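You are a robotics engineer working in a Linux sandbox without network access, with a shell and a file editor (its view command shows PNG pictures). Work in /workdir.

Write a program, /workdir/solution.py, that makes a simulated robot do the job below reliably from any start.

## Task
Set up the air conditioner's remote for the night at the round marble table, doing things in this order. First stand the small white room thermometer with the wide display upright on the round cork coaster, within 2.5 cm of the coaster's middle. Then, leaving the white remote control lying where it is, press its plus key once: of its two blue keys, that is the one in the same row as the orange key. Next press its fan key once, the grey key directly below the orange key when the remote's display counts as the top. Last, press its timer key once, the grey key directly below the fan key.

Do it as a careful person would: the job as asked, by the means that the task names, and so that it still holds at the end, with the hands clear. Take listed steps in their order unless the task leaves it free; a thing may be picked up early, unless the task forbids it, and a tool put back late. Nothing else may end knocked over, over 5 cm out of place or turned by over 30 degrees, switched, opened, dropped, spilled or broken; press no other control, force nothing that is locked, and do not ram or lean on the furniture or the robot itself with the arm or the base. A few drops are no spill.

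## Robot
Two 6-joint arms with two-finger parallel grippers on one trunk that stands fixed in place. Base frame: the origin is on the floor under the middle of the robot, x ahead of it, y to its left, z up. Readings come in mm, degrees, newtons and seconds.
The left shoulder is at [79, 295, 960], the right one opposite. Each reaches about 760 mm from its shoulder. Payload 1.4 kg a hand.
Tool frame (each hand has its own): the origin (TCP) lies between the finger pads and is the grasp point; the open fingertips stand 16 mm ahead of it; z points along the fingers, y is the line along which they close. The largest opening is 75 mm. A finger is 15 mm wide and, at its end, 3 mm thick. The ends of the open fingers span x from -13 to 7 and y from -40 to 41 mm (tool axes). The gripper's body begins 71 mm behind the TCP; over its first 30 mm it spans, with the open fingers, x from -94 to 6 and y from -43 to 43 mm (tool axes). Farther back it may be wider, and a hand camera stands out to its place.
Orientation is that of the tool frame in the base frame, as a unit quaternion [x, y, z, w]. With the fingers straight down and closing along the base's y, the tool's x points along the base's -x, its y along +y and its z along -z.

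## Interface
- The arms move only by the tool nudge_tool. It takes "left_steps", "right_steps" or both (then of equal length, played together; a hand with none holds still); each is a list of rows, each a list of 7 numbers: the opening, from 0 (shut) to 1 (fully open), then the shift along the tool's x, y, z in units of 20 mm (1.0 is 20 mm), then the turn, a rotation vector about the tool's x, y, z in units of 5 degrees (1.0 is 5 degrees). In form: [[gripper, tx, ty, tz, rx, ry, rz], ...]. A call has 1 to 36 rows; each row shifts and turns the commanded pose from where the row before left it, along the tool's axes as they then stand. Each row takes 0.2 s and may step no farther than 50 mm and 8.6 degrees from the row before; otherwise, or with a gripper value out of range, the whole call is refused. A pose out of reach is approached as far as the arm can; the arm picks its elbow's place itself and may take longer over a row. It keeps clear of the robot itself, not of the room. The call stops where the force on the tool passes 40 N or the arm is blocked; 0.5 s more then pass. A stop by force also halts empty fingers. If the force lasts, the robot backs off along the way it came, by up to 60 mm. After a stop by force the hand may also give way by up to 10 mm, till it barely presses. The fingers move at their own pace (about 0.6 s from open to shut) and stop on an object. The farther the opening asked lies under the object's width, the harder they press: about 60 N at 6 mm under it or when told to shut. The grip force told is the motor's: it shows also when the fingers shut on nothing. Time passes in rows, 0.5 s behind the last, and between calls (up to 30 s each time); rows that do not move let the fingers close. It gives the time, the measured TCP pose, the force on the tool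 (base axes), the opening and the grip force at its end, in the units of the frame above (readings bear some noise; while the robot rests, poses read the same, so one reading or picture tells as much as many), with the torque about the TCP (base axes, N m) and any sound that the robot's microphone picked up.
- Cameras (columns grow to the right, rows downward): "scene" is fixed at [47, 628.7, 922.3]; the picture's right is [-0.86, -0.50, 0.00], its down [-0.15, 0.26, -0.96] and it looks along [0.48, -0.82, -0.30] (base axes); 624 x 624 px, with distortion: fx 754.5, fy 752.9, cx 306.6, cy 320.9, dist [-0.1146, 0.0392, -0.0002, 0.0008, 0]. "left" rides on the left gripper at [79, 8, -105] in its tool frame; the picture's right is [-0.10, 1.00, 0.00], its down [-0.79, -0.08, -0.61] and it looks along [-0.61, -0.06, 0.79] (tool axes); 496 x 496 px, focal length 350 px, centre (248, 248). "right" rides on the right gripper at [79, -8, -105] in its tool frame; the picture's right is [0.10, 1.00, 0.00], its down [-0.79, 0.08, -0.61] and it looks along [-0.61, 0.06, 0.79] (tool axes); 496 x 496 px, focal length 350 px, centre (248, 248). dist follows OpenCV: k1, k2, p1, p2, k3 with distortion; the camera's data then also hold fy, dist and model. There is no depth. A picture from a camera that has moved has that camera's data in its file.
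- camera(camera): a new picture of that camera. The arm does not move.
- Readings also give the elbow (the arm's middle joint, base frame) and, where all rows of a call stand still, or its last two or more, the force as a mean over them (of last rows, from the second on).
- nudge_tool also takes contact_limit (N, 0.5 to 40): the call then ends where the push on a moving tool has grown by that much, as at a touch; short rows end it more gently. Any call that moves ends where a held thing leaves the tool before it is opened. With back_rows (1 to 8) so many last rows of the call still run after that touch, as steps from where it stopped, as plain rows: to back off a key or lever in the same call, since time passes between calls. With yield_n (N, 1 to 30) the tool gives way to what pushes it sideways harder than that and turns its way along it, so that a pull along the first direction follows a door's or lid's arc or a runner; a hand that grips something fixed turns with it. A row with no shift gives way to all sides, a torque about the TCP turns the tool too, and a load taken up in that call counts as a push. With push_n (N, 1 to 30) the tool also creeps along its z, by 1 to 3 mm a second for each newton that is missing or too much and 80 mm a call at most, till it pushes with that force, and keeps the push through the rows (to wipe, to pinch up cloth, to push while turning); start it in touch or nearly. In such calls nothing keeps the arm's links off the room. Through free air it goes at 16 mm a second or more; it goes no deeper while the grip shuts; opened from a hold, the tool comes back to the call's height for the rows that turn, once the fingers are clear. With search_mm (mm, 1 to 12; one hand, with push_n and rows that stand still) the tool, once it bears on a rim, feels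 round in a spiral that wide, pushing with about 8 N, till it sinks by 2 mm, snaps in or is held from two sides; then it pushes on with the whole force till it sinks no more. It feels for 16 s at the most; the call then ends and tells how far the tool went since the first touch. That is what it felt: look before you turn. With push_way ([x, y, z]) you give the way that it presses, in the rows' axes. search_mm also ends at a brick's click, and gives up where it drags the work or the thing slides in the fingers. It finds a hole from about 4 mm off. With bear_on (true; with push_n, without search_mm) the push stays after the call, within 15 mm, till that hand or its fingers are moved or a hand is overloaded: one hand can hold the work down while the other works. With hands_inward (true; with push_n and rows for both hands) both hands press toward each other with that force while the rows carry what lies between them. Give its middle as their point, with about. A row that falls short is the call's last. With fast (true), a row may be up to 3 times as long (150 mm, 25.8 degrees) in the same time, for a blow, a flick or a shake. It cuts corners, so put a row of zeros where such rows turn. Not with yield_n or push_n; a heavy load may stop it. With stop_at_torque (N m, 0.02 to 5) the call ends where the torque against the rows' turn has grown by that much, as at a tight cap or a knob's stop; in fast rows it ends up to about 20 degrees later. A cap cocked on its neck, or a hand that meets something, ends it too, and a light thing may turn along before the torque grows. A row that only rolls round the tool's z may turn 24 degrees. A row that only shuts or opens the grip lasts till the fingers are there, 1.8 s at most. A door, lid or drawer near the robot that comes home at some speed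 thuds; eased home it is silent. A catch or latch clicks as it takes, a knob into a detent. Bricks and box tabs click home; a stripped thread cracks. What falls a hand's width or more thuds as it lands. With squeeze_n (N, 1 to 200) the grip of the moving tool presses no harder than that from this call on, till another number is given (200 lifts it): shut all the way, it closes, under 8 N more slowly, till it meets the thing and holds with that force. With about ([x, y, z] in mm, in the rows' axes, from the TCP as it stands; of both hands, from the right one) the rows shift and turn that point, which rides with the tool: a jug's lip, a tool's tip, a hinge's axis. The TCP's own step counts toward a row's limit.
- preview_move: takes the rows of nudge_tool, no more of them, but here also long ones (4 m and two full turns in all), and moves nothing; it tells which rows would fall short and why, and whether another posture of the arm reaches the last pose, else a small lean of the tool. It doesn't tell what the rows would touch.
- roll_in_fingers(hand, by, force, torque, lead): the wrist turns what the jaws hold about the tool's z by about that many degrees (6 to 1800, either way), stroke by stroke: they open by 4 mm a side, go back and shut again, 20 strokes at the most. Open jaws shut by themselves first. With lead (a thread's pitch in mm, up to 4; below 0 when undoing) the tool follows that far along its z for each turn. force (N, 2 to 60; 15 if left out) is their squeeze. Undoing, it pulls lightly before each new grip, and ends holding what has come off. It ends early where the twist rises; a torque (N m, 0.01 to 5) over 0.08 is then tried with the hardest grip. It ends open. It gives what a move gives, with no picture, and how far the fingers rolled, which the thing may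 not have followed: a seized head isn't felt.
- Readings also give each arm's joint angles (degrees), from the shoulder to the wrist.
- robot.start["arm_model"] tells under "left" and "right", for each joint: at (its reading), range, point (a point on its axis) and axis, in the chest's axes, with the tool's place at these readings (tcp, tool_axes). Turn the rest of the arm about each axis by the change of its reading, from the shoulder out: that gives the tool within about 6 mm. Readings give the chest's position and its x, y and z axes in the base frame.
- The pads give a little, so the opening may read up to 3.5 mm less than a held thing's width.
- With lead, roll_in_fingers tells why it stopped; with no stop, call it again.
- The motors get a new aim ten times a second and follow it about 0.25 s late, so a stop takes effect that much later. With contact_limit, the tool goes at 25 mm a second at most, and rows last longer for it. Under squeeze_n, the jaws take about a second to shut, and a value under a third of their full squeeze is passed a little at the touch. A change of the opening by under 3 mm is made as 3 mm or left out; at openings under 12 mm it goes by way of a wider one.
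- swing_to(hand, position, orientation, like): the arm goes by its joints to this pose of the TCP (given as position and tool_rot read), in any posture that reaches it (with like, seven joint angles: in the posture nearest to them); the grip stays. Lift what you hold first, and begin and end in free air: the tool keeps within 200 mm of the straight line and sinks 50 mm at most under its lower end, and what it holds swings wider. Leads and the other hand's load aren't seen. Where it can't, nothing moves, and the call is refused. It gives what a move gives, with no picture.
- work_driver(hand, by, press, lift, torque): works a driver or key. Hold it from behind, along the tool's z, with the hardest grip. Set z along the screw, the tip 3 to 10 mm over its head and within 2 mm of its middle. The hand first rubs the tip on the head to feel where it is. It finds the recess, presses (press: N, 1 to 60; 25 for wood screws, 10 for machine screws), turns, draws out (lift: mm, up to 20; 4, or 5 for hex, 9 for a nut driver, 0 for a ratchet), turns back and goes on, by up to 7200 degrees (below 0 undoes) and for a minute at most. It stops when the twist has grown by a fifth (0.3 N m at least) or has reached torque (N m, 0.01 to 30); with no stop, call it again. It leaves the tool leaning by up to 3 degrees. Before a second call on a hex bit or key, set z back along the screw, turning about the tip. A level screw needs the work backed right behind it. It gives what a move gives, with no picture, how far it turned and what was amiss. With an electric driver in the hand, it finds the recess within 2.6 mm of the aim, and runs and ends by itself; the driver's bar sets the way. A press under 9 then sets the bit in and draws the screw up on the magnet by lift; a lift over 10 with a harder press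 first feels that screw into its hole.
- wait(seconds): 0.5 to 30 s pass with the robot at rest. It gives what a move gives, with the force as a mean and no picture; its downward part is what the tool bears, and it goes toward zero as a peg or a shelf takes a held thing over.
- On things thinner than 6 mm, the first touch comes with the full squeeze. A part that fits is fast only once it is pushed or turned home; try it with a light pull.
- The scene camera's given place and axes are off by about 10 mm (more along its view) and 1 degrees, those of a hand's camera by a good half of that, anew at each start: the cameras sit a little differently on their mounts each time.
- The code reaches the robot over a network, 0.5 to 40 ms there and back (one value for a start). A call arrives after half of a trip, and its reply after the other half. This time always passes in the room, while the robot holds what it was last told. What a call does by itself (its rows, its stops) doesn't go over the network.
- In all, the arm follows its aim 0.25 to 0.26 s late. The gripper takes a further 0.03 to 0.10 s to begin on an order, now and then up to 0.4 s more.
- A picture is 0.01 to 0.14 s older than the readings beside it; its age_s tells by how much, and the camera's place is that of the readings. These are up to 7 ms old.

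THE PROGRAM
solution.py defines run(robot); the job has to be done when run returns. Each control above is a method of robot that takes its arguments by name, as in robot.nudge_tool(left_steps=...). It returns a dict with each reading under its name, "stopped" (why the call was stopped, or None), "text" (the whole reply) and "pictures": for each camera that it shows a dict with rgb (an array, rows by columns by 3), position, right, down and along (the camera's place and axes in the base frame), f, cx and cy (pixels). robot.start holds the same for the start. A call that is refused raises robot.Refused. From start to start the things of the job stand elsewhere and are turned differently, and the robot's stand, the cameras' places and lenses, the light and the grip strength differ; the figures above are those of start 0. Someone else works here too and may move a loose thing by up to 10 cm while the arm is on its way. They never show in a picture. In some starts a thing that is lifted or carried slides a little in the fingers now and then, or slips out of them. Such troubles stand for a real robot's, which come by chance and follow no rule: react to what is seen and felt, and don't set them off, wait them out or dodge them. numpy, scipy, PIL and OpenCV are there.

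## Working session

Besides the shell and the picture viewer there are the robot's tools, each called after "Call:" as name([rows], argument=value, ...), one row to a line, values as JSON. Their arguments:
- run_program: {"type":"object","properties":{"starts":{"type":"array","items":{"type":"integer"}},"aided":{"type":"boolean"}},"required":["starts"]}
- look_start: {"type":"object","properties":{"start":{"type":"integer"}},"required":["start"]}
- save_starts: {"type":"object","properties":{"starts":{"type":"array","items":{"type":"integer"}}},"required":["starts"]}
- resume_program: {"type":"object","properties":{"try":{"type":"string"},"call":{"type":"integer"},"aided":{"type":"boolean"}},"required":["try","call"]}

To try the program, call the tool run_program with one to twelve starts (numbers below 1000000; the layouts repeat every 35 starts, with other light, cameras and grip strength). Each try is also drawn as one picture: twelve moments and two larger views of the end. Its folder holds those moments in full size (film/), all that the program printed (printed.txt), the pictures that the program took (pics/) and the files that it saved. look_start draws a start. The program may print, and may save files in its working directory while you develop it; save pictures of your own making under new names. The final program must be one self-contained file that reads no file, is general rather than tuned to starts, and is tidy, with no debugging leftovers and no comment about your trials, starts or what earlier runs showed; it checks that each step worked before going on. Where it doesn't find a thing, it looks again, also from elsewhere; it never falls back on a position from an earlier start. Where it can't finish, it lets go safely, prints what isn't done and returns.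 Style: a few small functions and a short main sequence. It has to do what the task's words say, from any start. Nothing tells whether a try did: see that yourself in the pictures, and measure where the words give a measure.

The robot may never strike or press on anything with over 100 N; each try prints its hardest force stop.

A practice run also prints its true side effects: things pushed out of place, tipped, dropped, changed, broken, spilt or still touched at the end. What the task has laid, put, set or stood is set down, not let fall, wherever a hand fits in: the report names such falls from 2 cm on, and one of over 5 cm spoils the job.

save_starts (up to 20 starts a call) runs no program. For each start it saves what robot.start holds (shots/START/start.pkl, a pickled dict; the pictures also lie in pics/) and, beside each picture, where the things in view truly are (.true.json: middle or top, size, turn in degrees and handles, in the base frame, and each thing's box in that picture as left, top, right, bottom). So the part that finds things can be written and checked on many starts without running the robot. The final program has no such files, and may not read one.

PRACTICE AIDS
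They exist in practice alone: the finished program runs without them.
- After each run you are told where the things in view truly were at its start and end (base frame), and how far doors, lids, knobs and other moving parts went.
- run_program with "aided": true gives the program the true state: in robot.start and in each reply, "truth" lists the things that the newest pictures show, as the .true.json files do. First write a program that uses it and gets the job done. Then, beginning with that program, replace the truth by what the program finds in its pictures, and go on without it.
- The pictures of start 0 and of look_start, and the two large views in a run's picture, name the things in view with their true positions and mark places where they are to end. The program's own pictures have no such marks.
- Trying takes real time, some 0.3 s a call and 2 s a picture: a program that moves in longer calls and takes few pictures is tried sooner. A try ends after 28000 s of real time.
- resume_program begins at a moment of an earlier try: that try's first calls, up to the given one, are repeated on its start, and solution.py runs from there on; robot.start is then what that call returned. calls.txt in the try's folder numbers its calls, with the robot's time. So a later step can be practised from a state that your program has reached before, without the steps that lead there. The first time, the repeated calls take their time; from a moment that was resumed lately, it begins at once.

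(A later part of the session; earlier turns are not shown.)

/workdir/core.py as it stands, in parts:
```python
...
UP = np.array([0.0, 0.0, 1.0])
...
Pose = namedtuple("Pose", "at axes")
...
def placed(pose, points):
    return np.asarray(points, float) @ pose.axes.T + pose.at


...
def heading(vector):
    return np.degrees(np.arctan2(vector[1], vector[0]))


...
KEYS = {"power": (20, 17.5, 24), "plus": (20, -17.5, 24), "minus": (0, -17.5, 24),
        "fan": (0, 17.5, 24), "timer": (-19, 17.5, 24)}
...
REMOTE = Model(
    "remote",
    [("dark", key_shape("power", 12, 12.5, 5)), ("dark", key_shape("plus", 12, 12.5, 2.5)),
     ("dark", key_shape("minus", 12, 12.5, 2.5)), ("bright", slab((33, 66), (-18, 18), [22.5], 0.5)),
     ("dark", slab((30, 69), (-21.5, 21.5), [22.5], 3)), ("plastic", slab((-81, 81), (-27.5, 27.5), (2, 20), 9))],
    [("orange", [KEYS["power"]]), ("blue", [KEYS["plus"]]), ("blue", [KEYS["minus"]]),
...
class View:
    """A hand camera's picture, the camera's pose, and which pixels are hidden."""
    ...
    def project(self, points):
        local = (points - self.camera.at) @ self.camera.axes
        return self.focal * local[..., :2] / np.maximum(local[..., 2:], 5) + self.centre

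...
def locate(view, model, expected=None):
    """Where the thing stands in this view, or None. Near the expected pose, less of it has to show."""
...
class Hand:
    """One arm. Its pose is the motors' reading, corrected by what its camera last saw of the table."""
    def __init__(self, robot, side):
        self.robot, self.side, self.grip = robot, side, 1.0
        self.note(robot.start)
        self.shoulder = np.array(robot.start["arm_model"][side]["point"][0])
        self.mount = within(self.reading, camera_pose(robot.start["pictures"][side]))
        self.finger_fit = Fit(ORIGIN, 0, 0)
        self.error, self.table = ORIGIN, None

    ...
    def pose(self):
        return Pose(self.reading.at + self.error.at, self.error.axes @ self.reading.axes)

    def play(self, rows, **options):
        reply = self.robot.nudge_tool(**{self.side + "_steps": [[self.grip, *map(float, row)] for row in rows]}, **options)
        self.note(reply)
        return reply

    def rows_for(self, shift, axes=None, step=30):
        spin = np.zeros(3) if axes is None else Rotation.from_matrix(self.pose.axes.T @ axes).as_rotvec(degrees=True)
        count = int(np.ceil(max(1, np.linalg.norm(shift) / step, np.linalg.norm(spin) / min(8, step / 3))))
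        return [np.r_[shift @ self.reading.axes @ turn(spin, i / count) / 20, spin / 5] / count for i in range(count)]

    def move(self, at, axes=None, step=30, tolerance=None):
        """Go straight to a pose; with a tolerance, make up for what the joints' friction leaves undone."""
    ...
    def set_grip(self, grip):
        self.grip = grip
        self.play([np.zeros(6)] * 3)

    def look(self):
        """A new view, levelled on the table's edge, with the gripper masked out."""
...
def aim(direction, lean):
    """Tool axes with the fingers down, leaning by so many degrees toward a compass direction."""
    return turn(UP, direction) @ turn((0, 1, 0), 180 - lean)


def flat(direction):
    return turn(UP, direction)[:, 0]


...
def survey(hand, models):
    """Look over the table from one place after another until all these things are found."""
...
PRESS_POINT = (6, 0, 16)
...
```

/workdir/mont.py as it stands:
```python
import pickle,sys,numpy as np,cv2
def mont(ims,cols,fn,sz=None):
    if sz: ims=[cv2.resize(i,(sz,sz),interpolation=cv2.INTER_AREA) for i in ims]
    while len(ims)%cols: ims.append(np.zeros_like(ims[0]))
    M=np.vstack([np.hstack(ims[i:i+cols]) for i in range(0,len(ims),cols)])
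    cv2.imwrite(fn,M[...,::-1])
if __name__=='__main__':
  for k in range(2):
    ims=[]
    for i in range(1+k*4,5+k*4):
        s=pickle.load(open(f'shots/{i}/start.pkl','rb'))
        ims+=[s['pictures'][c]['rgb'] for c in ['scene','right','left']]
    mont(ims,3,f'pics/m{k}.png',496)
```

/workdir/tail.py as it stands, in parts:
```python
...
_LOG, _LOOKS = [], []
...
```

```bash
cd /workdir && cat runs/005_start3/printed.txt | cut -c1-260; ls runs/005_start3 runs/005_start3/pics
```

```text
  look0 left run tcp [423.2 182.9 826.9] err [-1.3 -2.5] dz -3.7 tab 0.93/0.26 fing [-1.  -2.3  0.5] 0.48
  look1 right run tcp [ 346.6 -190.3  844.4] err [-0.6  1.1] dz -0.8 tab 0.90/0.36 fing [-2.5  1.9 -2.9] 0.34
    mv r n3 ~[ 10.6 -35.3  -4.3] -> [ 359.  -224.4  842.5] F [-1.0, 1.0, 0.5] w 75.0 el 109 t 1.5  
    mv l n5 ~[ -25.2 -112.4   16.5] -> [394.2  71.4 846.7] F [-12.7, 6.9, -0.7] w 75.0 el 47 t 3.0  
  look2 left survey tcp [394.8  71.1 842.3] err [-1.7 -2.3] dz -4.3 tab 1.00/0.33 fing [-0.9 -2.3  0.6] 0.53
     thermometer 0.81/0.74 at [342.9  62.8 550.5] yaw 0.6 up [-1.8  0.3]
     coaster 0.92/0.80 at [671.8  96.1 545. ] yaw 0.3 up [0.9 0. ]
     remote 0.94/0.58 at [445.9 -59.9 547.8] yaw 4.4 up [-0.  -0.4]
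    mv l n15 ~[  47.7   -0.9 -167.8] -> [335.  167.2 691.1] F [0.2, -0.7, 2.4] w 75.0 el 134 t 7.7  
  look3 left grasp tcp [334.9 167.1 693.7] err [-0.8 -2.6] dz 2.9 tab 0.50/0.15 fing [-0.9 -2.3  0.6] 0.53
     thermometer 0.87/0.90 at [343.9  65.1 551.1] yaw 0.7 up [-0.1 -1.8]
    mv l n5 ~[  2.8 -39.5 -36.4] -> [337.7 129.4 655. ] F [-1.4, 1.2, 3.0] w 75.0 el 130 t 10.0  
  look4 left grasp tcp [337.8 129.2 657.9] err [-0.8 -2.6] dz 2.9 tab 0.35/0.05 fing [-0.9 -2.3  0.6] 0.53
     thermometer 0.67/0.88 at [343.   63.5 549.9] yaw 0.5 up [-0.  -1.8]
    mv l n5 ~[  0.7 -39.9 -28.8] -> [336.9  89.  625.3] F [-1.3, 2.4, 2.0] w 75.0 el 127 t 12.4  
  look5 left grasp tcp [337.1  89.2 628.5] err [-0.8 -2.6] dz 2.9 tab 0.35/0.04 fing [-0.9 -2.3  0.6] 0.53
     thermometer 0.64/0.88 at [343.2  62.4 548.6] yaw 0.8 up [-0.4 -1.8]
    mv l n3 ~[  1.4 -23.7 -16.1] -> [338.4  64.7 610.1] F [0.0, 1.9, 3.1] w 75.0 el 123 t 14.2  
  look6 left grasp tcp [338.3  64.4 613.1] err [-0.8 -2.6] dz 2.9 tab 0.30/0.03 fing [-0.9 -2.3  0.6] 0.53
     thermometer 0.55/0.88 at [343.1  60.9 548. ] yaw 0.8 up [-0.3 -1.8]
    mv l n2 ~[ 0.  -0.6 -1.2] -> [340.4  64.1 608.9] F [-1.3, 0.4, 2.0] w 75.0 el 122 t 15.6  
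    mv l n2 ~[-2.  -0.3  0.1] -> [340.   62.6 609.1] F [1.3, 0.2, 1.8] w 75.0 el 123 t 16.6  
    mv l n2 ~[-1.6  1.2 -0.1] -> [338.1  63.5 608.4] F [0.3, 0.1, 1.4] w 75.0 el 123 t 17.5  
  look7 left grasp tcp [337.9  63.5 611.3] err [-0.8 -2.6] dz 2.9 tab 0.32/0.03 fing [-0.9 -2.3  0.6] 0.53
     thermometer 0.58/0.87 at [343.   61.2 547.9] yaw 0.8 up [-0.3 -1.8]
    mv l n3 ~[0. 0. 0.] -> [338.1  63.7 608.4] F [-0.3, -0.8, 1.6] w 38.0 el 123 t 19.4  
    mv l n3 ~[0. 0. 0.] -> [338.   63.6 608.4] F [0.6, 0.5, 2.2] w 19.4 el 123 t 20.7  
    mv l n3 ~[ 0.7  2.  22. ] -> [331.5  69.5 622.1] F [-0.2, -1.7, -3.0] w 19.4 el 126 t 21.9  
    mv l n2 ~[ 6.9 -3.9  8.2] -> [335.3  67.3 629.7] F [-1.5, 0.6, -2.9] w 19.4 el 126 t 22.8  
  look8 left watch_load tcp [335.3  67.1 632.7] err [-0.8 -2.6] dz 2.9 tab 0.28/0.03 fing [-0.9 -2.3  0.6] 0.53
     held 0.75/0.68 at [339.   64.8 569.3] up [ 0.6 -1.6] moved [0.1 0.4 0. ]
    mv l n2 ~[-0.7  1.9  2.5] -> [336.6  67.9 632.8] F [1.7, -0.4, -4.7] w 19.4 el 126 t 23.9  
  look9 left watch_load tcp [336.6  67.8 635.9] err [-0.8 -2.6] dz 2.9 tab 0.26/0.03 fing [-0.9 -2.3  0.6] 0.53
     held 0.70/0.68 at [340.9  63.7 572.6] up [0.2 0.1] moved [0. 0. 0.]
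    mv l n8 ~[82.8 37.6 -0.1] -> [426.   84.2 638. ] F [-1.7, 0.0, 1.2] w 19.4 el 120 t 26.1  
  look10 left watch_load tcp [426.2  83.8 640.9] err [-0.8 -2.6] dz 2.9 tab 0.04/0.04 fing [-0.9 -2.3  0.6] 0.53
     held 0.68/0.68 at [431.7  82.  578. ] up [0.1 0.7] moved [-0.4  0.6  0.4]
    mv l n8 ~[86.  39.4 -4.9] -> [521.2  98.8 634.4] F [-2.3, 0.7, 2.4] w 19.4 el 105 t 28.4  
  look11 left watch_load tcp [521.2  98.7 637.1] err [-0.8 -2.6] dz 2.9 tab 0.19/0.03 fing [-0.9 -2.3  0.6] 0.53
     held 0.59/0.69 at [530.9  97.4 571.8] up [-1.4  0.2] moved [ 3.8 -2.5 -2.5]
    mv l n7 ~[70.4 33.4 -0.9] -> [597.9 117.6 633.8] F [-5.4, 1.2, 2.7] w 19.4 el 84 t 30.5  
  look12 left watch_load tcp [597.8 117.6 636.5] err [-0.8 -2.6] dz 2.9 tab 0.45/0.02 fing [-0.9 -2.3  0.6] 0.53
     held 0.60/0.67 at [601.5 120.  572.8] up [1.8 0.5] moved [-3.6  0.7  1.8]
     coaster 0.89/0.40 at [679.1  94.5 544.9] yaw 5.5 up [-0.4 -0.6]
    mv l n5 ~[ 52.4 -17.4  -5.2] -> [651.  102.2 628.2] F [-7.0, 2.3, 3.1] w 19.4 el 62 t 32.2  
  look13 left watch_load tcp [650.7 102.  631.2] err [-0.8 -2.6] dz 2.9 tab 0.67/0.02 fing [-0.9 -2.3  0.6] 0.53
     held 0.51/0.67 at [656.2 105.2 567.9] up [-1.   0.5] moved [-0.1  0.2  0.3]
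     coaster 0.96/0.47 at [677.8  90.4 544.9] yaw -8.1 up [ 0.1 -0.1]
    mv l n3 ~[ 20.5 -14.7  -5.2] -> [673.1  88.8 624.1] F [-5.8, 2.1, 2.0] w 19.4 el 43 t 33.7  
  look14 left watch_load tcp [672.8  88.8 627.2] err [-0.8 -2.6] dz 2.9 tab 0.66/0.02 fing [-0.9 -2.3  0.6] 0.53
     held 0.61/0.68 at [678.   92.5 563.8] up [ 0.3 -0.3] moved [0.5 0.1 0. ]
     coaster 0.96/0.35 at [676.7  89.5 544.6] yaw 1.5 up [-1.2  0.5]
    mv l n2 ~[-3.7 -1.8 -7.2] -> [670.5  86.  619.9] F [-1.5, 0.8, 2.8] w 19.4 el 44 t 34.9  
    mv l n2 ~[-1.3  0.9 -2.8] -> [668.6  86.7 614.9] F [7.0, -2.1, -3.8] w 19.4 el 44 t 35.9  
  look15 left watch_load tcp [668.1  86.5 617.8] err [-0.8 -2.6] dz 2.9 tab 0.61/0.02 fing [-0.9 -2.3  0.6] 0.53
     held 0.57/0.68 at [674.1  89.6 554.1] up [ 0.6 -0.5] moved [ 0.6 -0.4 -0.4]
     coaster 0.90/0.47 at [677.1  89.8 545.8] yaw 5.6 up [-0.3 -0.2]
    mv l n2 ~[-0.  0. -3.] -> [668.1  86.5 614.2] F [-6.1, 1.3, 3.8] w 19.4 el 44 t 37.1  
    mv l n3 ~[0. 0. 0.] -> [668.6  87.2 614.3] F [-2.2, 1.4, 1.3] w 33.4 el 44 t 38.8  
    mv l n3 ~[0. 0. 0.] -> [668.6  87.2 614.4] F [-1.9, 0.6, 1.1] w 75.0 el 44 t 40.2  
    mv l n7 ~[-61.   21.5  48.4] -> [604.3 108.8 647.3] F [4.2, -2.1, -4.2] w 75.0 el 83 t 42.1  
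  look16 left stand_thermometer tcp [604.  108.8 650.3] err [-0.8 -2.6] dz 2.9 tab 0.68/0.02 fing [-0.9 -2.3  0.6] 0.53
     thermometer 0.46/0.89 at [673.3  91.6 554.2] yaw 70.3 up [ 0.5 -2.9]
     coaster 0.96/0.81 at [678.8  91.6 545.7] yaw 2.3 up [-0.3 -0.2]
offset [-5.5  0.   8.5]
    mv l n5 ~[ -1.5   0.6 100. ] -> [606.5 108.4 752.1] F [3.1, -2.0, -3.4] w 75.0 el 90 t 44.5  
    mv l n10 ~[-170.6   14.8  186.9] -> [367.5 172.8 839. ] F [3.0, -1.8, -0.8] w 75.0 el 98 t 47.0  
    mv r n5 ~[26.7 99.  -6. ] -> [ 385.  -128.2  840.4] F [-4.5, -2.5, 0.9] w 75.0 el 73 t 48.6  
  look17 right survey tcp [ 384.6 -128.4  840. ] err [-1.2  0.7] dz -0.4 tab 1.00/0.35 fing [-2.   1.6 -3.8] 0.56
     remote 1.00/0.84 at [442.4 -55.  545.2] yaw 5.7 up [-0.2 -1. ]
    mv r n3 ~[0. 0. 0.] -> [ 385.5 -128.   840.3] F [-3.3, -2.3, 0.0] w 0.0 el 72 t 50.7  
    mv r n9 ~[ 128.6  105.7 -150.2] -> [464.  -69.6 636.1] F [-0.6, -0.2, 2.1] w 0.0 el 102 t 53.0  
  look18 right hover tcp [464.1 -69.  635.6] err [-1.2  0.7] dz -0.4 tab 0.15/0.02 fing [-2.   1.6 -3.8] 0.56
     remote 0.84/0.72 at [447.2 -54.7 552.4] yaw 5.5 up [-1.1  0.7]
plus 45 [-0.7  2.  41.8]
    mv r n3 ~[  1.6  -2.6 -16.7] -> [460.3 -73.6 616.3] F [-2.0, -0.3, 1.6] w 0.0 el 101 t 55.0  
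  look19 right hover tcp [460.3 -73.  616.1] err [-1.2  0.7] dz -0.4 tab 0.06/0.02 fing [-2.   1.6 -3.8] 0.56
     remote 0.73/0.67 at [447.6 -56.2 552.7] yaw 5.3 up [-1.   0.5]
plus 25 [-5.7  0.3 22.1]
    mv r n3 ~[ 6.1  0.1 -8. ] -> [466.9 -71.2 608.6] F [-3.1, -0.5, 2.9] w 0.0 el 99 t 57.1  
    mv r n2 ~[-0.5 -1.8 -0.1] -> [467.8 -72.5 608.6] F [-1.8, -0.7, 2.0] w 0.0 el 99 t 58.1  
    mv r n2 ~[-1.4 -0.5 -0.1] -> [466.7 -73.1 608.1] F [0.5, 0.6, 0.2] w 0.0 el 99 t 59.0  
  look20 right hover tcp [466.9 -72.6 608.1] err [-1.2  0.7] dz -0.4 tab 0.05/0.02 fing [-2.   1.6 -3.8] 0.56
     remote 0.70/0.61 at [447.2 -57.2 553.2] yaw 5.4 up [-1.   0.6]
plus 14 [ 1.3  1.1 13.6]
    mv r n2 ~[-0.9 -1.3 -4.6] -> [466.3 -73.4 605.5] F [-0.7, 0.4, 2.9] w 0.0 el 99 t 60.8  
    mv r n2 ~[-0.3 -0.5 -1.6] -> [465.8 -73.9 604.3] F [0.7, 1.1, 1.5] w 0.0 el 99 t 61.8  
  look21 right hover tcp [466.1 -73.3 604. ] err [-1.2  0.7] dz -0.4 tab 0.05/0.02 fing [-2.   1.6 -3.8] 0.56
     remote 0.67/0.59 at [446.8 -57.3 552.8] yaw 5.5 up [-0.9  0.6]
plus 9 [0.8 0.6 9.9]
    mv r n2 ~[-0.6 -0.8 -2.9] -> [464.8 -75.7 600.9] F [0.0, 0.3, 3.1] w 0.0 el 99 t 63.5  
    mv r n2 ~[0.7 1.7 0.6] -> [464.7 -75.4 600.9] F [-1.8, 0.1, 2.4] w 0.0 el 99 t 64.5  
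    mv r n2 ~[0.8 1.4 0.6] -> [465.3 -74.7 601. ] F [-2.3, -0.7, 2.2] w 0.0 el 99 t 65.4  
  look22 right hover tcp [465.3 -74.5 600.9] err [-1.2  0.7] dz -0.4 tab 0.06/0.02 fing [-2.   1.6 -3.8] 0.56
     remote 0.63/0.58 at [446.3 -56.5 552.9] yaw 5.6 up [-0.8  0.5]
plus 7 [ 0.1 -1.3  6.7]
    mv r n4 ~[-0.  -0.  -9.7] -> [465.8 -74.8 593.7] F [-2.3, -2.3, 3.8] w 0.0 el 98 t 67.5  HEARD click
  look23 right press tcp [465.8 -74.  593.4] err [-1.2  0.7] dz -0.4 tab 0.00/0.02 fing [-2.   1.6 -3.8] 0.56
     remote 0.62/0.54 at [446.8 -55.9 552.5] yaw 5.9 up [-0.7  0.4]
PRESSED plus 3 click [-0.2 -1.5 -0.3]
    mv r n2 ~[ 0.4  0.3 38. ] -> [462.2 -76.9 619.9] F [2.6, 1.8, -4.5] w 0.0 el 101 t 69.2  
up None
    mv r n2 ~[ 3.3  4.3 19.3] -> [467.2 -73.1 639.7] F [2.9, 1.5, -3.5] w 0.0 el 102 t 70.1  
  look24 right hover tcp [467.6 -72.3 639.6] err [-1.2  0.7] dz -0.4 tab 0.17/0.02 fing [-2.   1.6 -3.8] 0.56
     remote 0.83/0.71 at [448.9 -54.4 553.2] yaw 5.6 up [-1.2  0.7]
plus 45 [ 0.9 -1.9 44.9]
    mv r n3 ~[ -0.    1.4 -19.9] -> [467.8 -70.  627.7] F [-1.0, -0.3, 2.3] w 0.0 el 101 t 72.2  
  look25 right hover tcp [467.9 -69.5 627.9] err [-1.2  0.7] dz -0.4 tab 0.12/0.02 fing [-2.   1.6 -3.8] 0.56
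     remote 0.82/0.70 at [447.8 -54.5 552.9] yaw 5.7 up [-1.   0.8]
plus 25 [ 2.1  1.  33.6]
    mv r n3 ~[ -1.5  -1.7 -19.6] -> [466.4 -70.8 609.1] F [-2.4, -1.0, 2.8] w 0.0 el 99 t 74.2  
  look26 right hover tcp [466.5 -70.4 608.9] err [-1.2  0.7] dz -0.4 tab 0.05/0.02 fing [-2.   1.6 -3.8] 0.56
     remote 0.70/0.62 at [447.1 -54.7 552.9] yaw 5.8 up [-1.   0.6]
plus 14 [ 1.   0.7 14.6]
    mv r n2 ~[-0.7 -1.  -5.6] -> [464.8 -72.3 602.3] F [-1.6, -2.2, 3.2] w 0.0 el 99 t 75.9  
    mv r n2 ~[1.  1.  1.4] -> [466.7 -71.1 603.3] F [-2.5, -1.2, 1.9] w 0.0 el 99 t 76.9  
  look27 right hover tcp [467.  -70.4 603.1] err [-1.2  0.7] dz -0.4 tab 0.05/0.02 fing [-2.   1.6 -3.8] 0.56
     remote 0.69/0.61 at [447.  -55.  553.1] yaw 5.8 up [-0.9  0.6]
plus 9 [1.5 1.  8.7]
    mv r n2 ~[-1.2 -1.2 -1.7] -> [467.7 -70.9 603.5] F [0.1, -0.1, 2.2] w 0.0 el 99 t 78.4  
    mv r n2 ~[-2.  -0.7 -1.7] -> [467.1 -70.9 602.7] F [1.0, 0.8, 1.3] w 0.0 el 99 t 79.3  
    mv r n2 ~[-1.4 -0.7 -0.9] -> [465.6 -71.3 601.6] F [1.2, 0.5, 2.6] w 0.0 el 99 t 80.3  
  look28 right hover tcp [465.7 -70.9 601.4] err [-1.2  0.7] dz -0.4 tab 0.05/0.02 fing [-2.   1.6 -3.8] 0.56
     remote 0.65/0.58 at [446.5 -55.1 552.9] yaw 5.8 up [-0.9  0.6]
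plus 7 [0.7 0.7 7.2]
    mv r n5 ~[  0.   -0.  -13.2] -> [465.9 -71.3 592.7] F [-2.9, -2.0, 6.6] w 0.0 el 98 t 82.4  HEARD click
  look29 right press tcp [466.4 -70.8 592.7] err [-1.2  0.7] dz -0.4 tab 0.00/0.02 fing [-2.   1.6 -3.8] 0.56
     remote 0.59/0.50 at [450.6 -52.9 552.7] yaw 6.3 up [-0.8  0.4]
PRESSED plus 6 click [-3.1 -1.  -1.1]
    mv r n2 ~[ 0.7  0.5 41. ] -> [460.2 -74.6 619.1] F [4.6, 1.7, -5.4] w 0.0 el 102 t 83.9  
up None
    mv r n3 ~[-16.5  36.7  19.6] -> [445.3 -39.4 636.4] F [1.1, 1.5, -3.8] w 0.0 el 102 t 85.1  
  look30 right hover tcp [445.5 -38.9 636.3] err [-1.2  0.7] dz -0.4 tab 0.22/0.02 fing [-2.   1.6 -3.8] 0.56
     remote 0.86/0.73 at [453.6 -49.9 554.1] yaw 6.2 up [-1.3  0.3]
fan 45 [-2.9 -4.9 41.5]
    mv r n3 ~[  3.5   5.1 -16.4] -> [453.3 -32.4 630.6] F [-2.8, -2.0, 2.6] w 0.0 el 99 t 87.1  
  look31 right hover tcp [453.5 -31.7 630.6] err [-1.2  0.7] dz -0.4 tab 0.21/0.02 fing [-2.   1.6 -3.8] 0.56
     remote 0.82/0.72 at [452.7 -49.7 553.7] yaw 6.2 up [-1.3  0.5]
fan 25 [ 6.7  1.1 36.2]
    mv r n4 ~[ -5.9  -2.3 -22.3] -> [446.5 -34.3 608.5] F [-1.7, -1.8, 2.7] w 0.0 el 99 t 89.0  
    mv r n2 ~[1.3 0.5 0.2] -> [447.  -34.2 608.7] F [-2.9, -3.0, 3.2] w 0.0 el 99 t 90.0  
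  look32 right hover tcp [447.2 -33.3 608.5] err [-1.2  0.7] dz -0.4 tab 0.05/0.02 fing [-2.   1.6 -3.8] 0.56
     remote 0.77/0.74 at [452.8 -48.8 553.2] yaw 6.3 up [-1.1 -0.2]
fan 14 [-0.4  0.  14.5]
    mv r n2 ~[ 0.7  0.1 -5.5] -> [447.4 -33.6 603.6] F [-2.4, -0.9, 2.4] w 0.0 el 98 t 91.7  
  look33 right hover tcp [447.5 -33.3 603.4] err [-1.2  0.7] dz -0.4 tab 0.02/0.02 fing [-2.   1.6 -3.8] 0.56
     remote 0.78/0.74 at [452.6 -49.1 553.3] yaw 6.3 up [-1.  -0.2]
fan 9 [-0.   0.3  9.3]
    mv r n2 ~[ 0.2 -0.2 -2.3] -> [448.  -33.2 601.1] F [-1.9, -0.7, 3.1] w 0.0 el 97 t 93.3  
  look34 right hover tcp [448.1 -32.8 601. ] err [-1.2  0.7] dz -0.4 tab 0.00/0.02 fing [-2.   1.6 -3.8] 0.56
     remote 0.77/0.72 at [452.6 -49.  553.5] yaw 6.3 up [-1.  -0.2]
fan 7 [0.5 0.6 6.6]
    mv r n5 ~[  0.2   0.1 -15.6] -> [453.5 -29.7 593.2] F [-4.1, -2.8, 7.3] w 0.0 el 96 t 95.6  HEARD click
  look35 right press tcp [453.6 -29.2 593. ] err [-1.2  0.7] dz -0.4 tab 0.02/0.02 fing [-2.   1.6 -3.8] 0.56
     remote 0.68/0.70 at [458.  -45.3 552.8] yaw 6.3 up [-0.7 -0.2]
PRESSED fan 9 click [ 0.6  0.7 -0.6]
    mv r n2 ~[ 1.1  0.8 44. ] -> [445.8 -35.6 619.5] F [4.2, 2.5, -6.2] w 0.0 el 100 t 97.4  
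up None
    mv r n2 ~[-11.4   3.6  19.3] -> [436.9 -30.4 641. ] F [2.8, 1.0, -2.7] w 0.0 el 103 t 98.3  
  look36 right hover tcp [436.9 -29.7 640.9] err [-1.2  0.7] dz -0.4 tab 0.34/0.02 fing [-2.   1.6 -3.8] 0.56
     remote 0.79/0.73 at [459.7 -44.5 554. ] yaw 6.2 up [-1.3 -0. ]
timer 45 [ 2.1  1.  46.5]
    mv r n4 ~[ -0.9  -1.3 -21.6] -> [435.7 -31.1 626. ] F [-2.3, -1.7, 3.0] w 0.0 el 102 t 100.5  
  look37 right hover tcp [435.8 -30.5 625.5] err [-1.2  0.7] dz -0.4 tab 0.21/0.02 fing [-2.   1.6 -3.8] 0.56
     remote 0.78/0.76 at [458.9 -44.8 553.5] yaw 6.2 up [-1.2  0.1]
timer 25 [ 1.2  0.5 31.6]
    mv r n3 ~[ -0.5  -0.7 -17.6] -> [435.7 -30.7 609. ] F [-2.1, -1.6, 3.0] w 0.0 el 101 t 102.6  
  look38 right hover tcp [435.9 -30.  608.8] err [-1.2  0.7] dz -0.4 tab 0.07/0.02 fing [-2.   1.6 -3.8] 0.56
     remote 0.76/0.79 at [458.7 -44.3 553.4] yaw 6.3 up [-0.9 -0.2]
timer 14 [ 1.   0.7 14.9]
    mv r n2 ~[-0.7 -0.8 -5.9] -> [435.3 -31.2 602.6] F [-1.1, -0.7, 3.1] w 0.0 el 100 t 104.4  
  look39 right hover tcp [435.4 -30.6 602.3] err [-1.2  0.7] dz -0.4 tab 0.03/0.02 fing [-2.   1.6 -3.8] 0.56
     remote 0.69/0.80 at [458.5 -44.5 553.6] yaw 6.3 up [-0.9 -0.1]
timer 9 [0.6 0.4 8.2]
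    mv r n2 ~[-0.4 -0.5 -1.2] -> [435.6 -31.6 602. ] F [-2.0, -0.9, 3.0] w 0.0 el 100 t 106.1  
  look40 right hover tcp [435.7 -31.  601.7] err [-1.2  0.7] dz -0.4 tab 0.03/0.02 fing [-2.   1.6 -3.8] 0.56
     remote 0.72/0.78 at [458.7 -45.1 553.5] yaw 6.4 up [-0.7 -0.1]
timer 7 [0.6 0.5 7.6]
    mv r n6 ~[  0.3   0.2 -19.6] -> [441.6 -27.1 593.1] F [-3.3, -2.6, 8.3] w 0.0 el 98 t 108.5  HEARD click
  look41 right press tcp [441.4 -26.4 592.8] err [-1.2  0.7] dz -0.4 tab 0.03/0.02 fing [-2.   1.6 -3.8] 0.56
     remote 0.67/0.75 at [464.7 -40.2 552.9] yaw 6.2 up [-0.5  0. ]
PRESSED timer 12 click [ 0.5  0.4 -0.7]
    mv r n2 ~[ 1.2  0.9 47. ] -> [431.4 -34.  620. ] F [2.9, 1.7, -4.4] w 0.0 el 103 t 110.0  
up None
    mv r n3 ~[-0.4 -0.3 60. ] -> [435.1 -31.8 681.1] F [0.1, 0.6, -1.9] w 0.0 el 107 t 111.1  
    mv r n3 ~[0. 0. 0.] -> [434.8 -32.7 681. ] F [2.1, 2.5, -2.8] w 75.0 el 107 t 112.7  
    mv r n9 ~[  2.7 -62.7 176.4] -> [ 386.  -122.3  847.4] F [-9.0, -2.8, 0.4] w 75.0 el 71 t 115.0  
  look42 right survey tcp [ 386.1 -122.4  846.7] err [-1.2  0.7] dz -0.7 tab 1.00/0.39 fing [-2.   1.6 -3.8] 0.56
     remote 1.00/0.83 at [462.5 -45.5 544.5] yaw 5.8 up [-0.1 -0.8]
runs/005_start3:
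calls.txt
film
film.png
looks.pkl
pics
printed.txt
solution.py

runs/005_start3/pics:
000_left.json
000_left.png
000_right.json
000_right.png
000_scene.json
000_scene.png
001_left.json
001_left.png
002_right.json
002_right.png
005_left.json
005_left.png
008_left.json
008_left.png
010_left.json
010_left.png
012_left.json
012_left.png
015_left.json
015_left.png
019_left.json
019_left.png
025_left.json
025_left.png
027_left.json
027_left.png
030_left.json
030_left.png
032_left.json
032_left.png
034_left.json
034_left.png
037_left.json
037_left.png
039_left.json
039_left.png
042_left.json
042_left.png
048_left.json
048_left.png
053_right.json
053_right.png
057_right.json
057_right.png
059_right.json
059_right.png
064_right.json
064_right.png
067_right.json
067_right.png
072_right.json
072_right.png
074_right.json
074_right.png
078_right.json
078_right.png
080_right.json
080_right.png
083_right.json
083_right.png
086_right.json
086_right.png
091_right.json
091_right.png
093_right.json
093_right.png
097_right.json
097_right.png
099_right.json
099_right.png
102_right.json
102_right.png
105_right.json
105_right.png
107_right.json
107_right.png
109_right.json
109_right.png
113_right.json
113_right.png
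115_right.json
115_right.png
118_right.json
118_right.png
120_right.json
120_right.png
122_right.json
122_right.png
125_right.json
125_right.png
131_right.json
131_right.png
```

```bash
cd /workdir && cat mp.py; python3 mp.py runs/005_start3/pics 3 496 057 074 093 109 125 131
```

```text
import sys,cv2,glob
from mont import mont
d=sys.argv[1]; cols=int(sys.argv[2]); sz=int(sys.argv[3])
fs=[]
for a in sys.argv[4:]: fs+=sorted(glob.glob(f'{d}/{a}*.png'))
ims=[]
for f in fs:
    im=cv2.resize(cv2.imread(f),(sz,sz),interpolation=cv2.INTER_AREA); cv2.putText(im,f.split('/')[-1][:-4],(3,sz-5),0,.5,(0,255,255),1); ims.append(im[...,::-1])
mont(ims,cols,'pics/m.png')
```

View /workdir/pics/m.png

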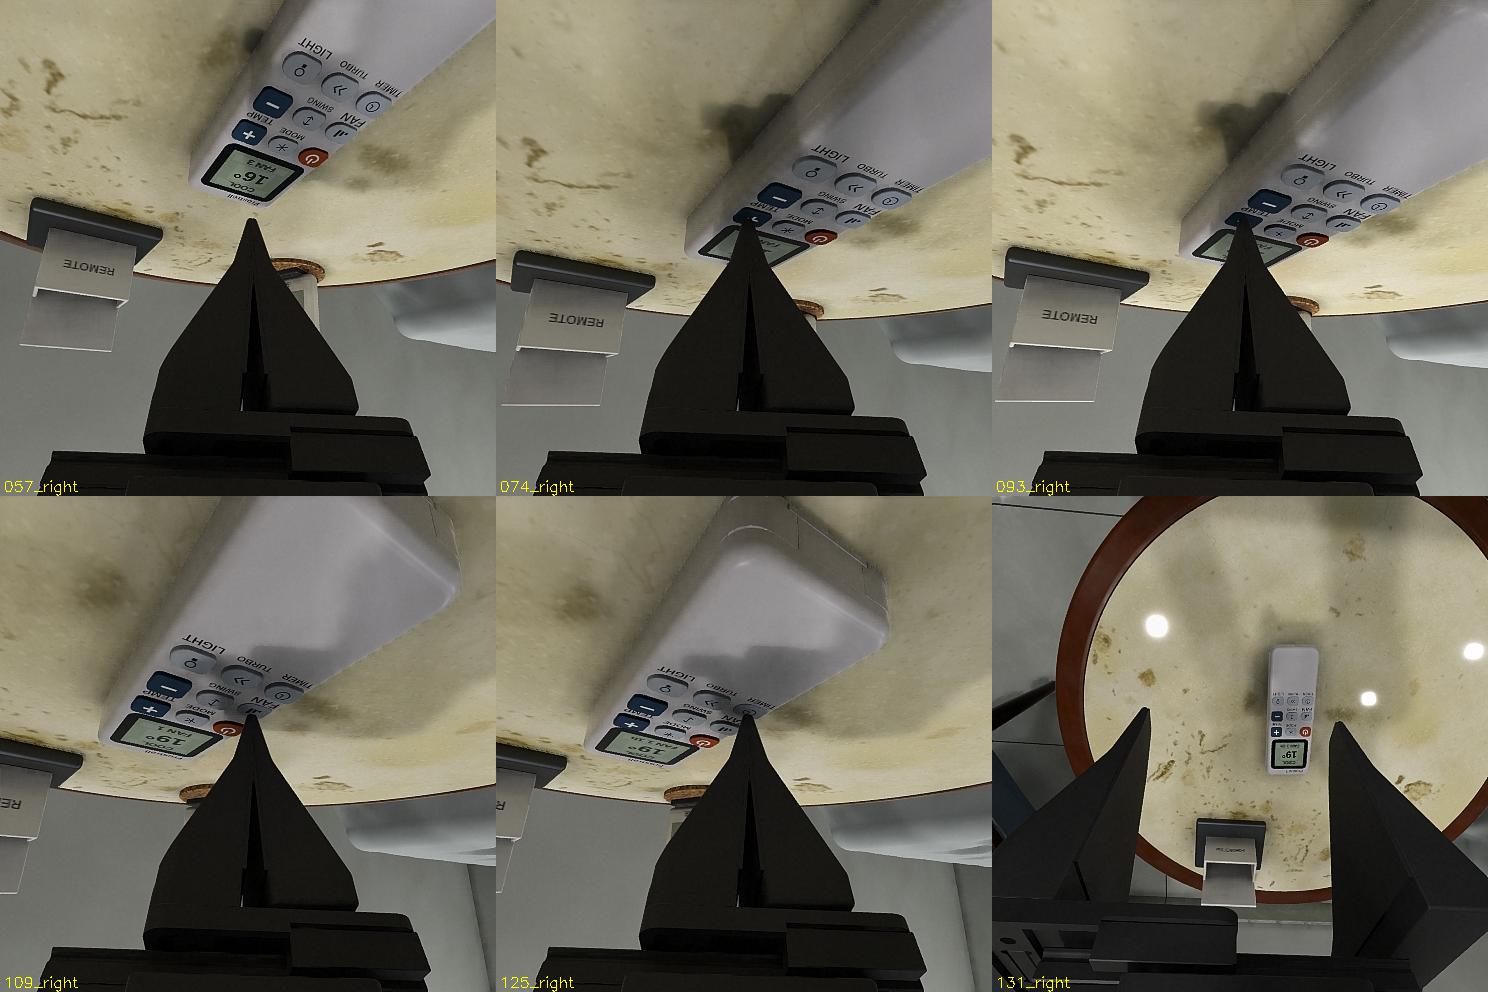

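```bash
cd /workdir && cat > disp.py <<'E'
import sys,pickle,numpy as np,cv2
from core import *
from mont import mont
d=pickle.load(open(sys.argv[1]+'/looks.pkl','rb'))
ims=[]
for i,l in enumerate(d['looks']):
    if 'remote' not in l['found']: continue
    pic=l['reply']['pictures'][l['side']]; v=View(pic); v.camera=Pose(*l['camera']); p=Pose(*l['found']['remote'])
    xs,ys=np.meshgrid(np.arange(70,-30,-0.4),np.arange(28,-28,-0.4),indexing='ij')
    px=v.project(placed(p,np.stack([xs,ys,xs*0+22.5],-1))).astype(np.float32)
    im=cv2.remap(pic['rgb'],px[...,0],px[...,1],cv2.INTER_CUBIC); cv2.putText(im,f'{i} {l["where"]}',(2,12),0,.4,(255,255,0),1); ims.append(im)
mont(ims,10,'pics/m.png')
E
python3 disp.py runs/005_start3; cat runs/005_start3/calls.txt | sed -n 70,135p | cut -c1-150
```

```text
70 74.2 s nudge_tool
71 74.2 s camera
72 75.9 s nudge_tool
73 76.9 s nudge_tool
74 76.9 s camera
75 78.4 s nudge_tool
76 79.3 s nudge_tool
77 80.3 s nudge_tool
78 80.3 s camera
79 82.4 s nudge_tool
80 82.5 s camera
81 83.9 s nudge_tool
82 85.1 s nudge_tool
83 85.1 s camera
84 87.1 s nudge_tool
85 87.1 s camera
86 89.0 s nudge_tool
87 90.0 s nudge_tool
88 90.0 s camera
89 91.7 s nudge_tool
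90 91.8 s camera
91 93.3 s nudge_tool
92 93.4 s camera
93 95.6 s nudge_tool
94 95.7 s camera
95 97.4 s nudge_tool
96 98.3 s nudge_tool
97 98.4 s camera
98 100.5 s nudge_tool
99 100.5 s camera
100 102.6 s nudge_tool
101 102.6 s camera
102 104.4 s nudge_tool
103 104.5 s camera
104 106.1 s nudge_tool
105 106.1 s camera
106 108.5 s nudge_tool
107 108.5 s camera
108 110.0 s nudge_tool
109 111.1 s nudge_tool
110 112.7 s nudge_tool
111 115.0 s nudge_tool
112 115.0 s camera
```

View /workdir/pics/m.png

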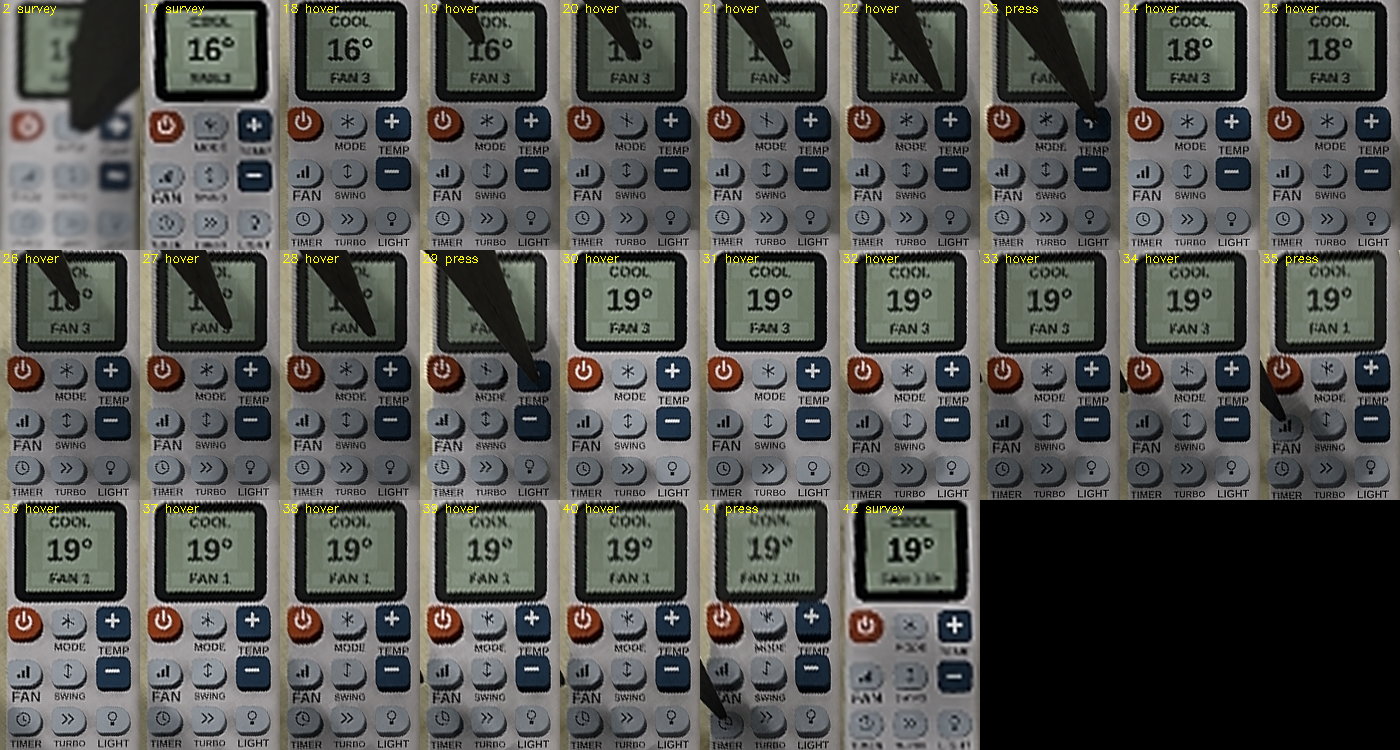

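```bash
cd /workdir && cat > exp1.py <<'E'

def hover2(hand, remote, key, lean, rises):
    for rise in rises:
        target = placed(remote, KEYS[key])
        axes = aim(heading(target - hand.shoulder), lean)
        if rise > 40:
            hand.move(target + rise * UP - axes @ PRESS_POINT, axes)
        else:
            hand.move(hand.pose.at + target + rise * UP - placed(hand.pose, PRESS_POINT), step=10, tolerance=1.5 if rise < 20 else None)
        remote = locate(hand.look(), REMOTE, remote)
    return remote

def _run(robot):
    right = Hand(robot, "right")
    right.look()
    remote, = survey(right, [REMOTE])
    right.set_grip(0)
    for lean, key, depth, dwell, back in ((30,'plus',1,1,0),(30,'plus',3,1,0),(30,'plus',5,1,0),(30,'plus',5,5,0),(30,'plus',5,10,0),(30,'plus',5,20,0),(30,'timer',7,1,0),(30,'timer',7,1,.7),(30,'timer',5,20,0),
                            (15,'plus',3,1,0),(15,'fan',5,1,0),(15,'fan',7,1,0),(15,'fan',10,1,0),(15,'fan',5,20,0)):
        remote = hover2(right, remote, key, lean, (45, 14, 8))
        off = (placed(right.pose, PRESS_POINT) - remote.at) @ remote.axes - KEYS[key]
        t0 = [t for t in _LOG[-1]['truth'] if 'remote' in str(t)]
        inward = -flat(heading(right.pose.axes[:, 2]))
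        rows = right.rows_for(-UP * off[2], step=4) + right.rows_for((-UP + back * inward) * depth, step=4) + [np.zeros(6)] * dwell + right.rows_for(UP * (depth + 45), step=30)
        reply = right.play(rows)
        remote = locate(right.look(), REMOTE, remote)
        _LOOKS[-1]['where'] = f'RES {key} {depth} {dwell}'
        print('RESULT', lean, key, depth, dwell, back, off.round(1), reply.get('heard'), '|', reply['text'].replace('\n', ' ')[-100:] if False else '', [ (t['name'], t.get('middle')) for t in _LOG[-1]['truth'] if 'remote' in t['name'] and 'stand' not in t['name']] if isinstance(_LOG[-1]['truth'], list) else _LOG[-1]['truth'])
E
python3 - <<'E'
import pickle
d=pickle.load(open('/workdir/runs/005_start3/looks.pkl','rb'))
print(d['looks'][18]['reply']['truth'])
E
cat core.py tail.py exp1.py > solution.py
```

```text
[{'name': 'room thermometer', 'centre': [671.0, 94.0, 598.0], 'size': [92.0, 50.0, 84.0], 'yaw': -20.0, 'tilt': 0, 'foot_top_z': [556.0, 640.0]}, {'name': 'coaster', 'top': [671.0, 94.0, 556.0], 'size': [80.0, 80.0], 'yaw': 96.0}, {'name': 'white remote plus key', 'centre': [468.0, -79.0, 573.0], 'handles': [[468.0, -79.0, 574.0]], 'moves': 'slides', 'axis': [0.0, 0.0, -1.0], 'now': -0.0, 'shut_open': [0.0, 1.0]}, {'name': 'white remote fan key', 'centre': [446.0, -45.0, 573.0], 'handles': [[446.0, -45.0, 574.0]], 'moves': 'slides', 'axis': [0.0, 0.0, -1.0], 'now': -0.0, 'shut_open': [0.0, 1.0]}, {'name': 'white remote timer key', 'centre': [427.0, -46.0, 573.0], 'handles': [[427.0, -46.0, 574.0]], 'moves': 'slides', 'axis': [0.0, 0.0, -1.0], 'now': -0.0, 'shut_open': [0.0, 1.0]}, {'name': 'white remote minus key', 'centre': [448.0, -80.0, 573.0], 'handles': [[448.0, -80.0, 574.0]], 'moves': 'slides', 'axis': [0.0, 0.0, -1.0], 'now': -0.0, 'shut_open':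 [0.0, 1.0]}, {'name': 'white remote mode key', 'centre': [467.0, -61.0, 573.0], 'handles': [[467.0, -61.0, 574.0]], 'moves': 'slides', 'axis': [0.0, 0.0, -1.0], 'now': -0.0, 'shut_open': [0.0, 1.0]}, {'name': 'white remote swing key', 'centre': [447.0, -63.0, 573.0], 'handles': [[447.0, -63.0, 574.0]], 'moves': 'slides', 'axis': [0.0, 0.0, -1.0], 'now': -0.0, 'shut_open': [0.0, 1.0]}, {'name': 'white remote power key', 'centre': [466.0, -44.0, 573.0], 'handles': [[466.0, -44.0, 574.0]], 'moves': 'slides', 'axis': [0.0, 0.0, -1.0], 'now': -0.0, 'shut_open': [0.0, 1.0]}, {'name': 'white remote light key', 'centre': [429.0, -82.0, 573.0], 'handles': [[429.0, -82.0, 574.0]], 'moves': 'slides', 'axis': [0.0, 0.0, -1.0], 'now': -0.0, 'shut_open': [0.0, 1.0]}, {'name': 'white remote turbo key', 'centre': [428.0, -64.0, 573.0], 'handles': [[428.0, -64.0, 574.0]], 'moves': 'slides', 'axis': [0.0, 0.0, -1.0], 'now': -0.0, 'shut_open': [0.0, 1.0]}, {'name': 'white remote control', 'centre': [447.0, -63.0, 561.0], 'size': [55.0, 162.0, 22.0], 'yaw': -86.0, 'tilt': 0, 'foot_top_z': [550.0, 572.0]}, {'name': 'round marble table', 'centre': [494.0, -32.0, 275.0], 'size': [620.0, 620.0, 550.0], 'yaw': -90.0, 'tilt': 0, 'foot_top_z': [0.0, 550.0]}, {'name': 'remote stand', 'centre': [674.0, -112.0, 600.0], 'size': [100.0, 85.0, 100.0], 'yaw': -90.0, 'tilt': 0, 'foot_top_z': [550.0, 650.0]}, {'name': 'coaster', 'centre': [671.0, 94.0, 553.0], 'size': [100.0, 100.0, 6.0], 'yaw': 96.0, 'tilt': 0, 'foot_top_z': [550.0, 556.0]}]
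```

Call:
run_program(starts=[3], aided=true)

```text
start 3: the program ran to its end; ended at 234 s after 209 calls; force stops 0; side effects: none; picture: runs/006_start3/film.png
truly, at the start (base frame, mm): room thermometer middle [344.0, 61.0, 592.0], turned -90.0 degrees; coaster top [671.0, 94.0, 556.0], turned 96.0 degrees; white remote plus key middle [468.0, -79.0, 573.0], slid to -0.0 (shut 0.0, open 1.0); white remote fan key middle [446.0, -45.0, 573.0], slid to -0.0 (shut 0.0, open 1.0); white remote timer key middle [427.0, -46.0, 573.0], slid to -0.0 (shut 0.0, open 1.0); white remote light key middle [429.0, -82.0, 573.0], slid to -0.0 (shut 0.0, open 1.0); white remote minus key middle [448.0, -80.0, 573.0], slid to -0.0 (shut 0.0, open 1.0); white remote turbo key middle [428.0, -64.0, 573.0], slid to -0.0 (shut 0.0, open 1.0); white remote swing key middle [447.0, -63.0, 573.0], slid to -0.0 (shut 0.0, open 1.0); white remote mode key middle [467.0, -61.0, 573.0], slid to -0.0 (shut 0.0, open 1.0); white remote control middle [447.0, -63.0, 561.0], turned -86.0 degrees; white remote power key middle [466.0, -44.0, 573.0], slid to -0.0 (shut 0.0, open 1.0); coaster middle [671.0, 94.0, 553.0], turned 96.0 degrees; round marble table middle [494.0, -32.0, 275.0], turned -90.0 degrees; remote stand middle [674.0, -112.0, 600.0], turned -90.0 degrees
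truly, at the end (base frame, mm): room thermometer middle [344.0, 61.0, 592.0], turned -90.0 degrees; coaster top [671.0, 94.0, 556.0], turned 96.0 degrees; white remote plus key middle [487.0, -68.0, 573.0], slid to -0.0 (shut 0.0, open 1.0); white remote fan key middle [464.0, -35.0, 573.0], slid to -0.0 (shut 0.0, open 1.0); white remote timer key middle [445.0, -36.0, 573.0], slid to -0.0 (shut 0.0, open 1.0); white remote swing key middle [465.0, -52.0, 573.0], slid to -0.0 (shut 0.0, open 1.0); white remote power key middle [484.0, -33.0, 573.0], slid to -0.0 (shut 0.0, open 1.0); white remote turbo key middle [446.0, -54.0, 573.0], slid to -0.0 (shut 0.0, open 1.0); white remote mode key middle [485.0, -50.0, 573.0], slid to -0.0 (shut 0.0, open 1.0); white remote minus key middle [467.0, -70.0, 573.0], slid to -0.0 (shut 0.0, open 1.0); white remote control middle [466.0, -52.0, 561.0], turned -84.0 degrees; white remote light key middle [448.0, -71.0, 573.0], slid to -0.0 (shut 0.0, open 1.0); round marble table middle [494.0, -32.0, 275.0], turned -90.0 degrees; remote stand middle [674.0, -112.0, 600.0], turned -90.0 degrees; coaster middle [671.0, 94.0, 553.0], turned 96.0 degrees
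truly, parts that move: white remote plus key slides from 0 (shut) to 1 (open) mm: -0 at the start, -0 to -0 on the way, -0 at the end; white remote fan key slides from 0 (shut) to 1 (open) mm: -0 at the start, -0 to -0 on the way, -0 at the end; white remote timer key slides from 0 (shut) to 1 (open) mm: -0 at the start, -0 to -0 on the way, -0 at the end; white remote light key slides from 0 (shut) to 1 (open) mm: -0 at the start, -0 to -0 on the way, -0 at the end; white remote minus key slides from 0 (shut) to 1 (open) mm: -0 at the start, -0 to -0 on the way, -0 at the end; white remote turbo key slides from 0 (shut) to 1 (open) mm: -0 at the start, -0 to -0 on the way, -0 at the end; white remote swing key slides from 0 (shut) to 1 (open) mm: -0 at the start, -0 to -0 on the way, -0 at the end; white remote mode key slides from 0 (shut) to 1 (open) mm: -0 at the start, -0 to -0 on the way, -0 at the end
0.5  0.5  8.4] click |  [('white remote plus key', None), ('white remote fan key', None), ('white remote timer key', None), ('white remote swing key', None), ('white remote turbo key', None), ('white remote power key', None), ('white remote mode key', None), ('white remote minus key', None), ('white remote light key', None), ('white remote control', None)]
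    mv r n2 ~[ 9.5  5.8 12.3] -> [467.4 -24.3 634.4] F [-2.3, -1.5, -1.2] w 0.0 el 70 t 216.1  
  look54 right hover2 tcp [467.2 -23.6 634.2] err [-1.2  0.6] dz -0.1 tab 0.84/0.02 fing [-2.   1.6 -3.7] 0.56
     remote 0.87/0.83 at [469.3 -42.1 550. ] yaw 6.6 up [-2.  -0.4]
    mv r n4 ~[  0.9  -0.2 -29.2] -> [472.4 -20.4 614.4] F [-3.6, -3.8, 2.4] w 0.0 el 67 t 218.5  
    mv r n3 ~[-4.5 -3.5 -9.3] -> [473.5 -19.5 610.2] F [2.1, 1.5, 0.5] w 0.0 el 68 t 219.6  
    mv r n2 ~[-5.7 -4.5 -4.9] -> [463.1 -26.6 599.7] F [1.0, 2.3, -1.0] w 0.0 el 70 t 220.6  
    mv r n2 ~[4.7 2.6 5.4] -> [463.6 -26.8 602.1] F [-2.8, -2.4, -0.1] w 0.0 el 70 t 221.5  
    mv r n2 ~[4.2 2.8 3.2] -> [474.4 -20.5 611.4] F [-4.0, -2.4, 2.4] w 0.0 el 67 t 222.4  
    mv r n2 ~[-6.6 -3.5 -6.2] -> [468.1 -24.1 604.1] F [0.0, 0.7, -0.4] w 0.0 el 69 t 223.4  
  look55 right hover2 tcp [468.  -23.6 604.2] err [-1.2  0.6] dz -0.1 tab 0.68/0.01 fing [-2.   1.6 -3.7] 0.56
     remote 0.79/0.81 at [469.6 -41.  548.9] yaw 6.3 up [-2.  -0.8]
    mv r n2 ~[-0.1  0.4 -6.2] -> [466.5 -24.7 599.5] F [-3.4, -1.7, 3.0] w 0.0 el 69 t 225.3  
    mv r n2 ~[ 1.4  1.4 -1.3] -> [467.6 -24.2 596.9] F [-4.6, -2.7, 3.0] w 0.0 el 68 t 226.2  
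    mv r n2 ~[0.3 0.9 1.3] -> [468.5 -23.1 597.6] F [-2.8, -1.8, 2.4] w 0.0 el 68 t 227.2  
  look56 right hover2 tcp [468.6 -22.5 597.6] err [-1.2  0.6] dz -0.1 tab 0.48/0.01 fing [-2.   1.6 -3.7] 0.56
     remote 0.81/0.73 at [469.4 -40.  549.1] yaw 6.9 up [-1.6 -2. ]
    mv r n26 ~[ 0.8  0.6 38.1] -> [463.  -26.6 622.1] F [2.4, 1.8, -2.7] w 0.0 el 71 t 233.9  HEARD click
  look57 right _run tcp [462.9 -26.  622.2] err [-1.2  0.6] dz -0.1 tab 0.79/0.02 fing [-2.   1.6 -3.7] 0.56
     remote 0.84/0.84 at [470.1 -39.5 549.1] yaw 6.7 up [-1.9 -1.6]
RESULT 15 fan 5 20 0 [1.2 0.3 6.9] click |  [('white remote plus key', None), ('white remote fan key', None), ('white remote timer key', None), ('white remote swing key', None), ('white remote power key', None), ('white remote turbo key', None), ('white remote mode key', None), ('white remote minus key', None), ('white remote control', None), ('white remote light key', None)]
```

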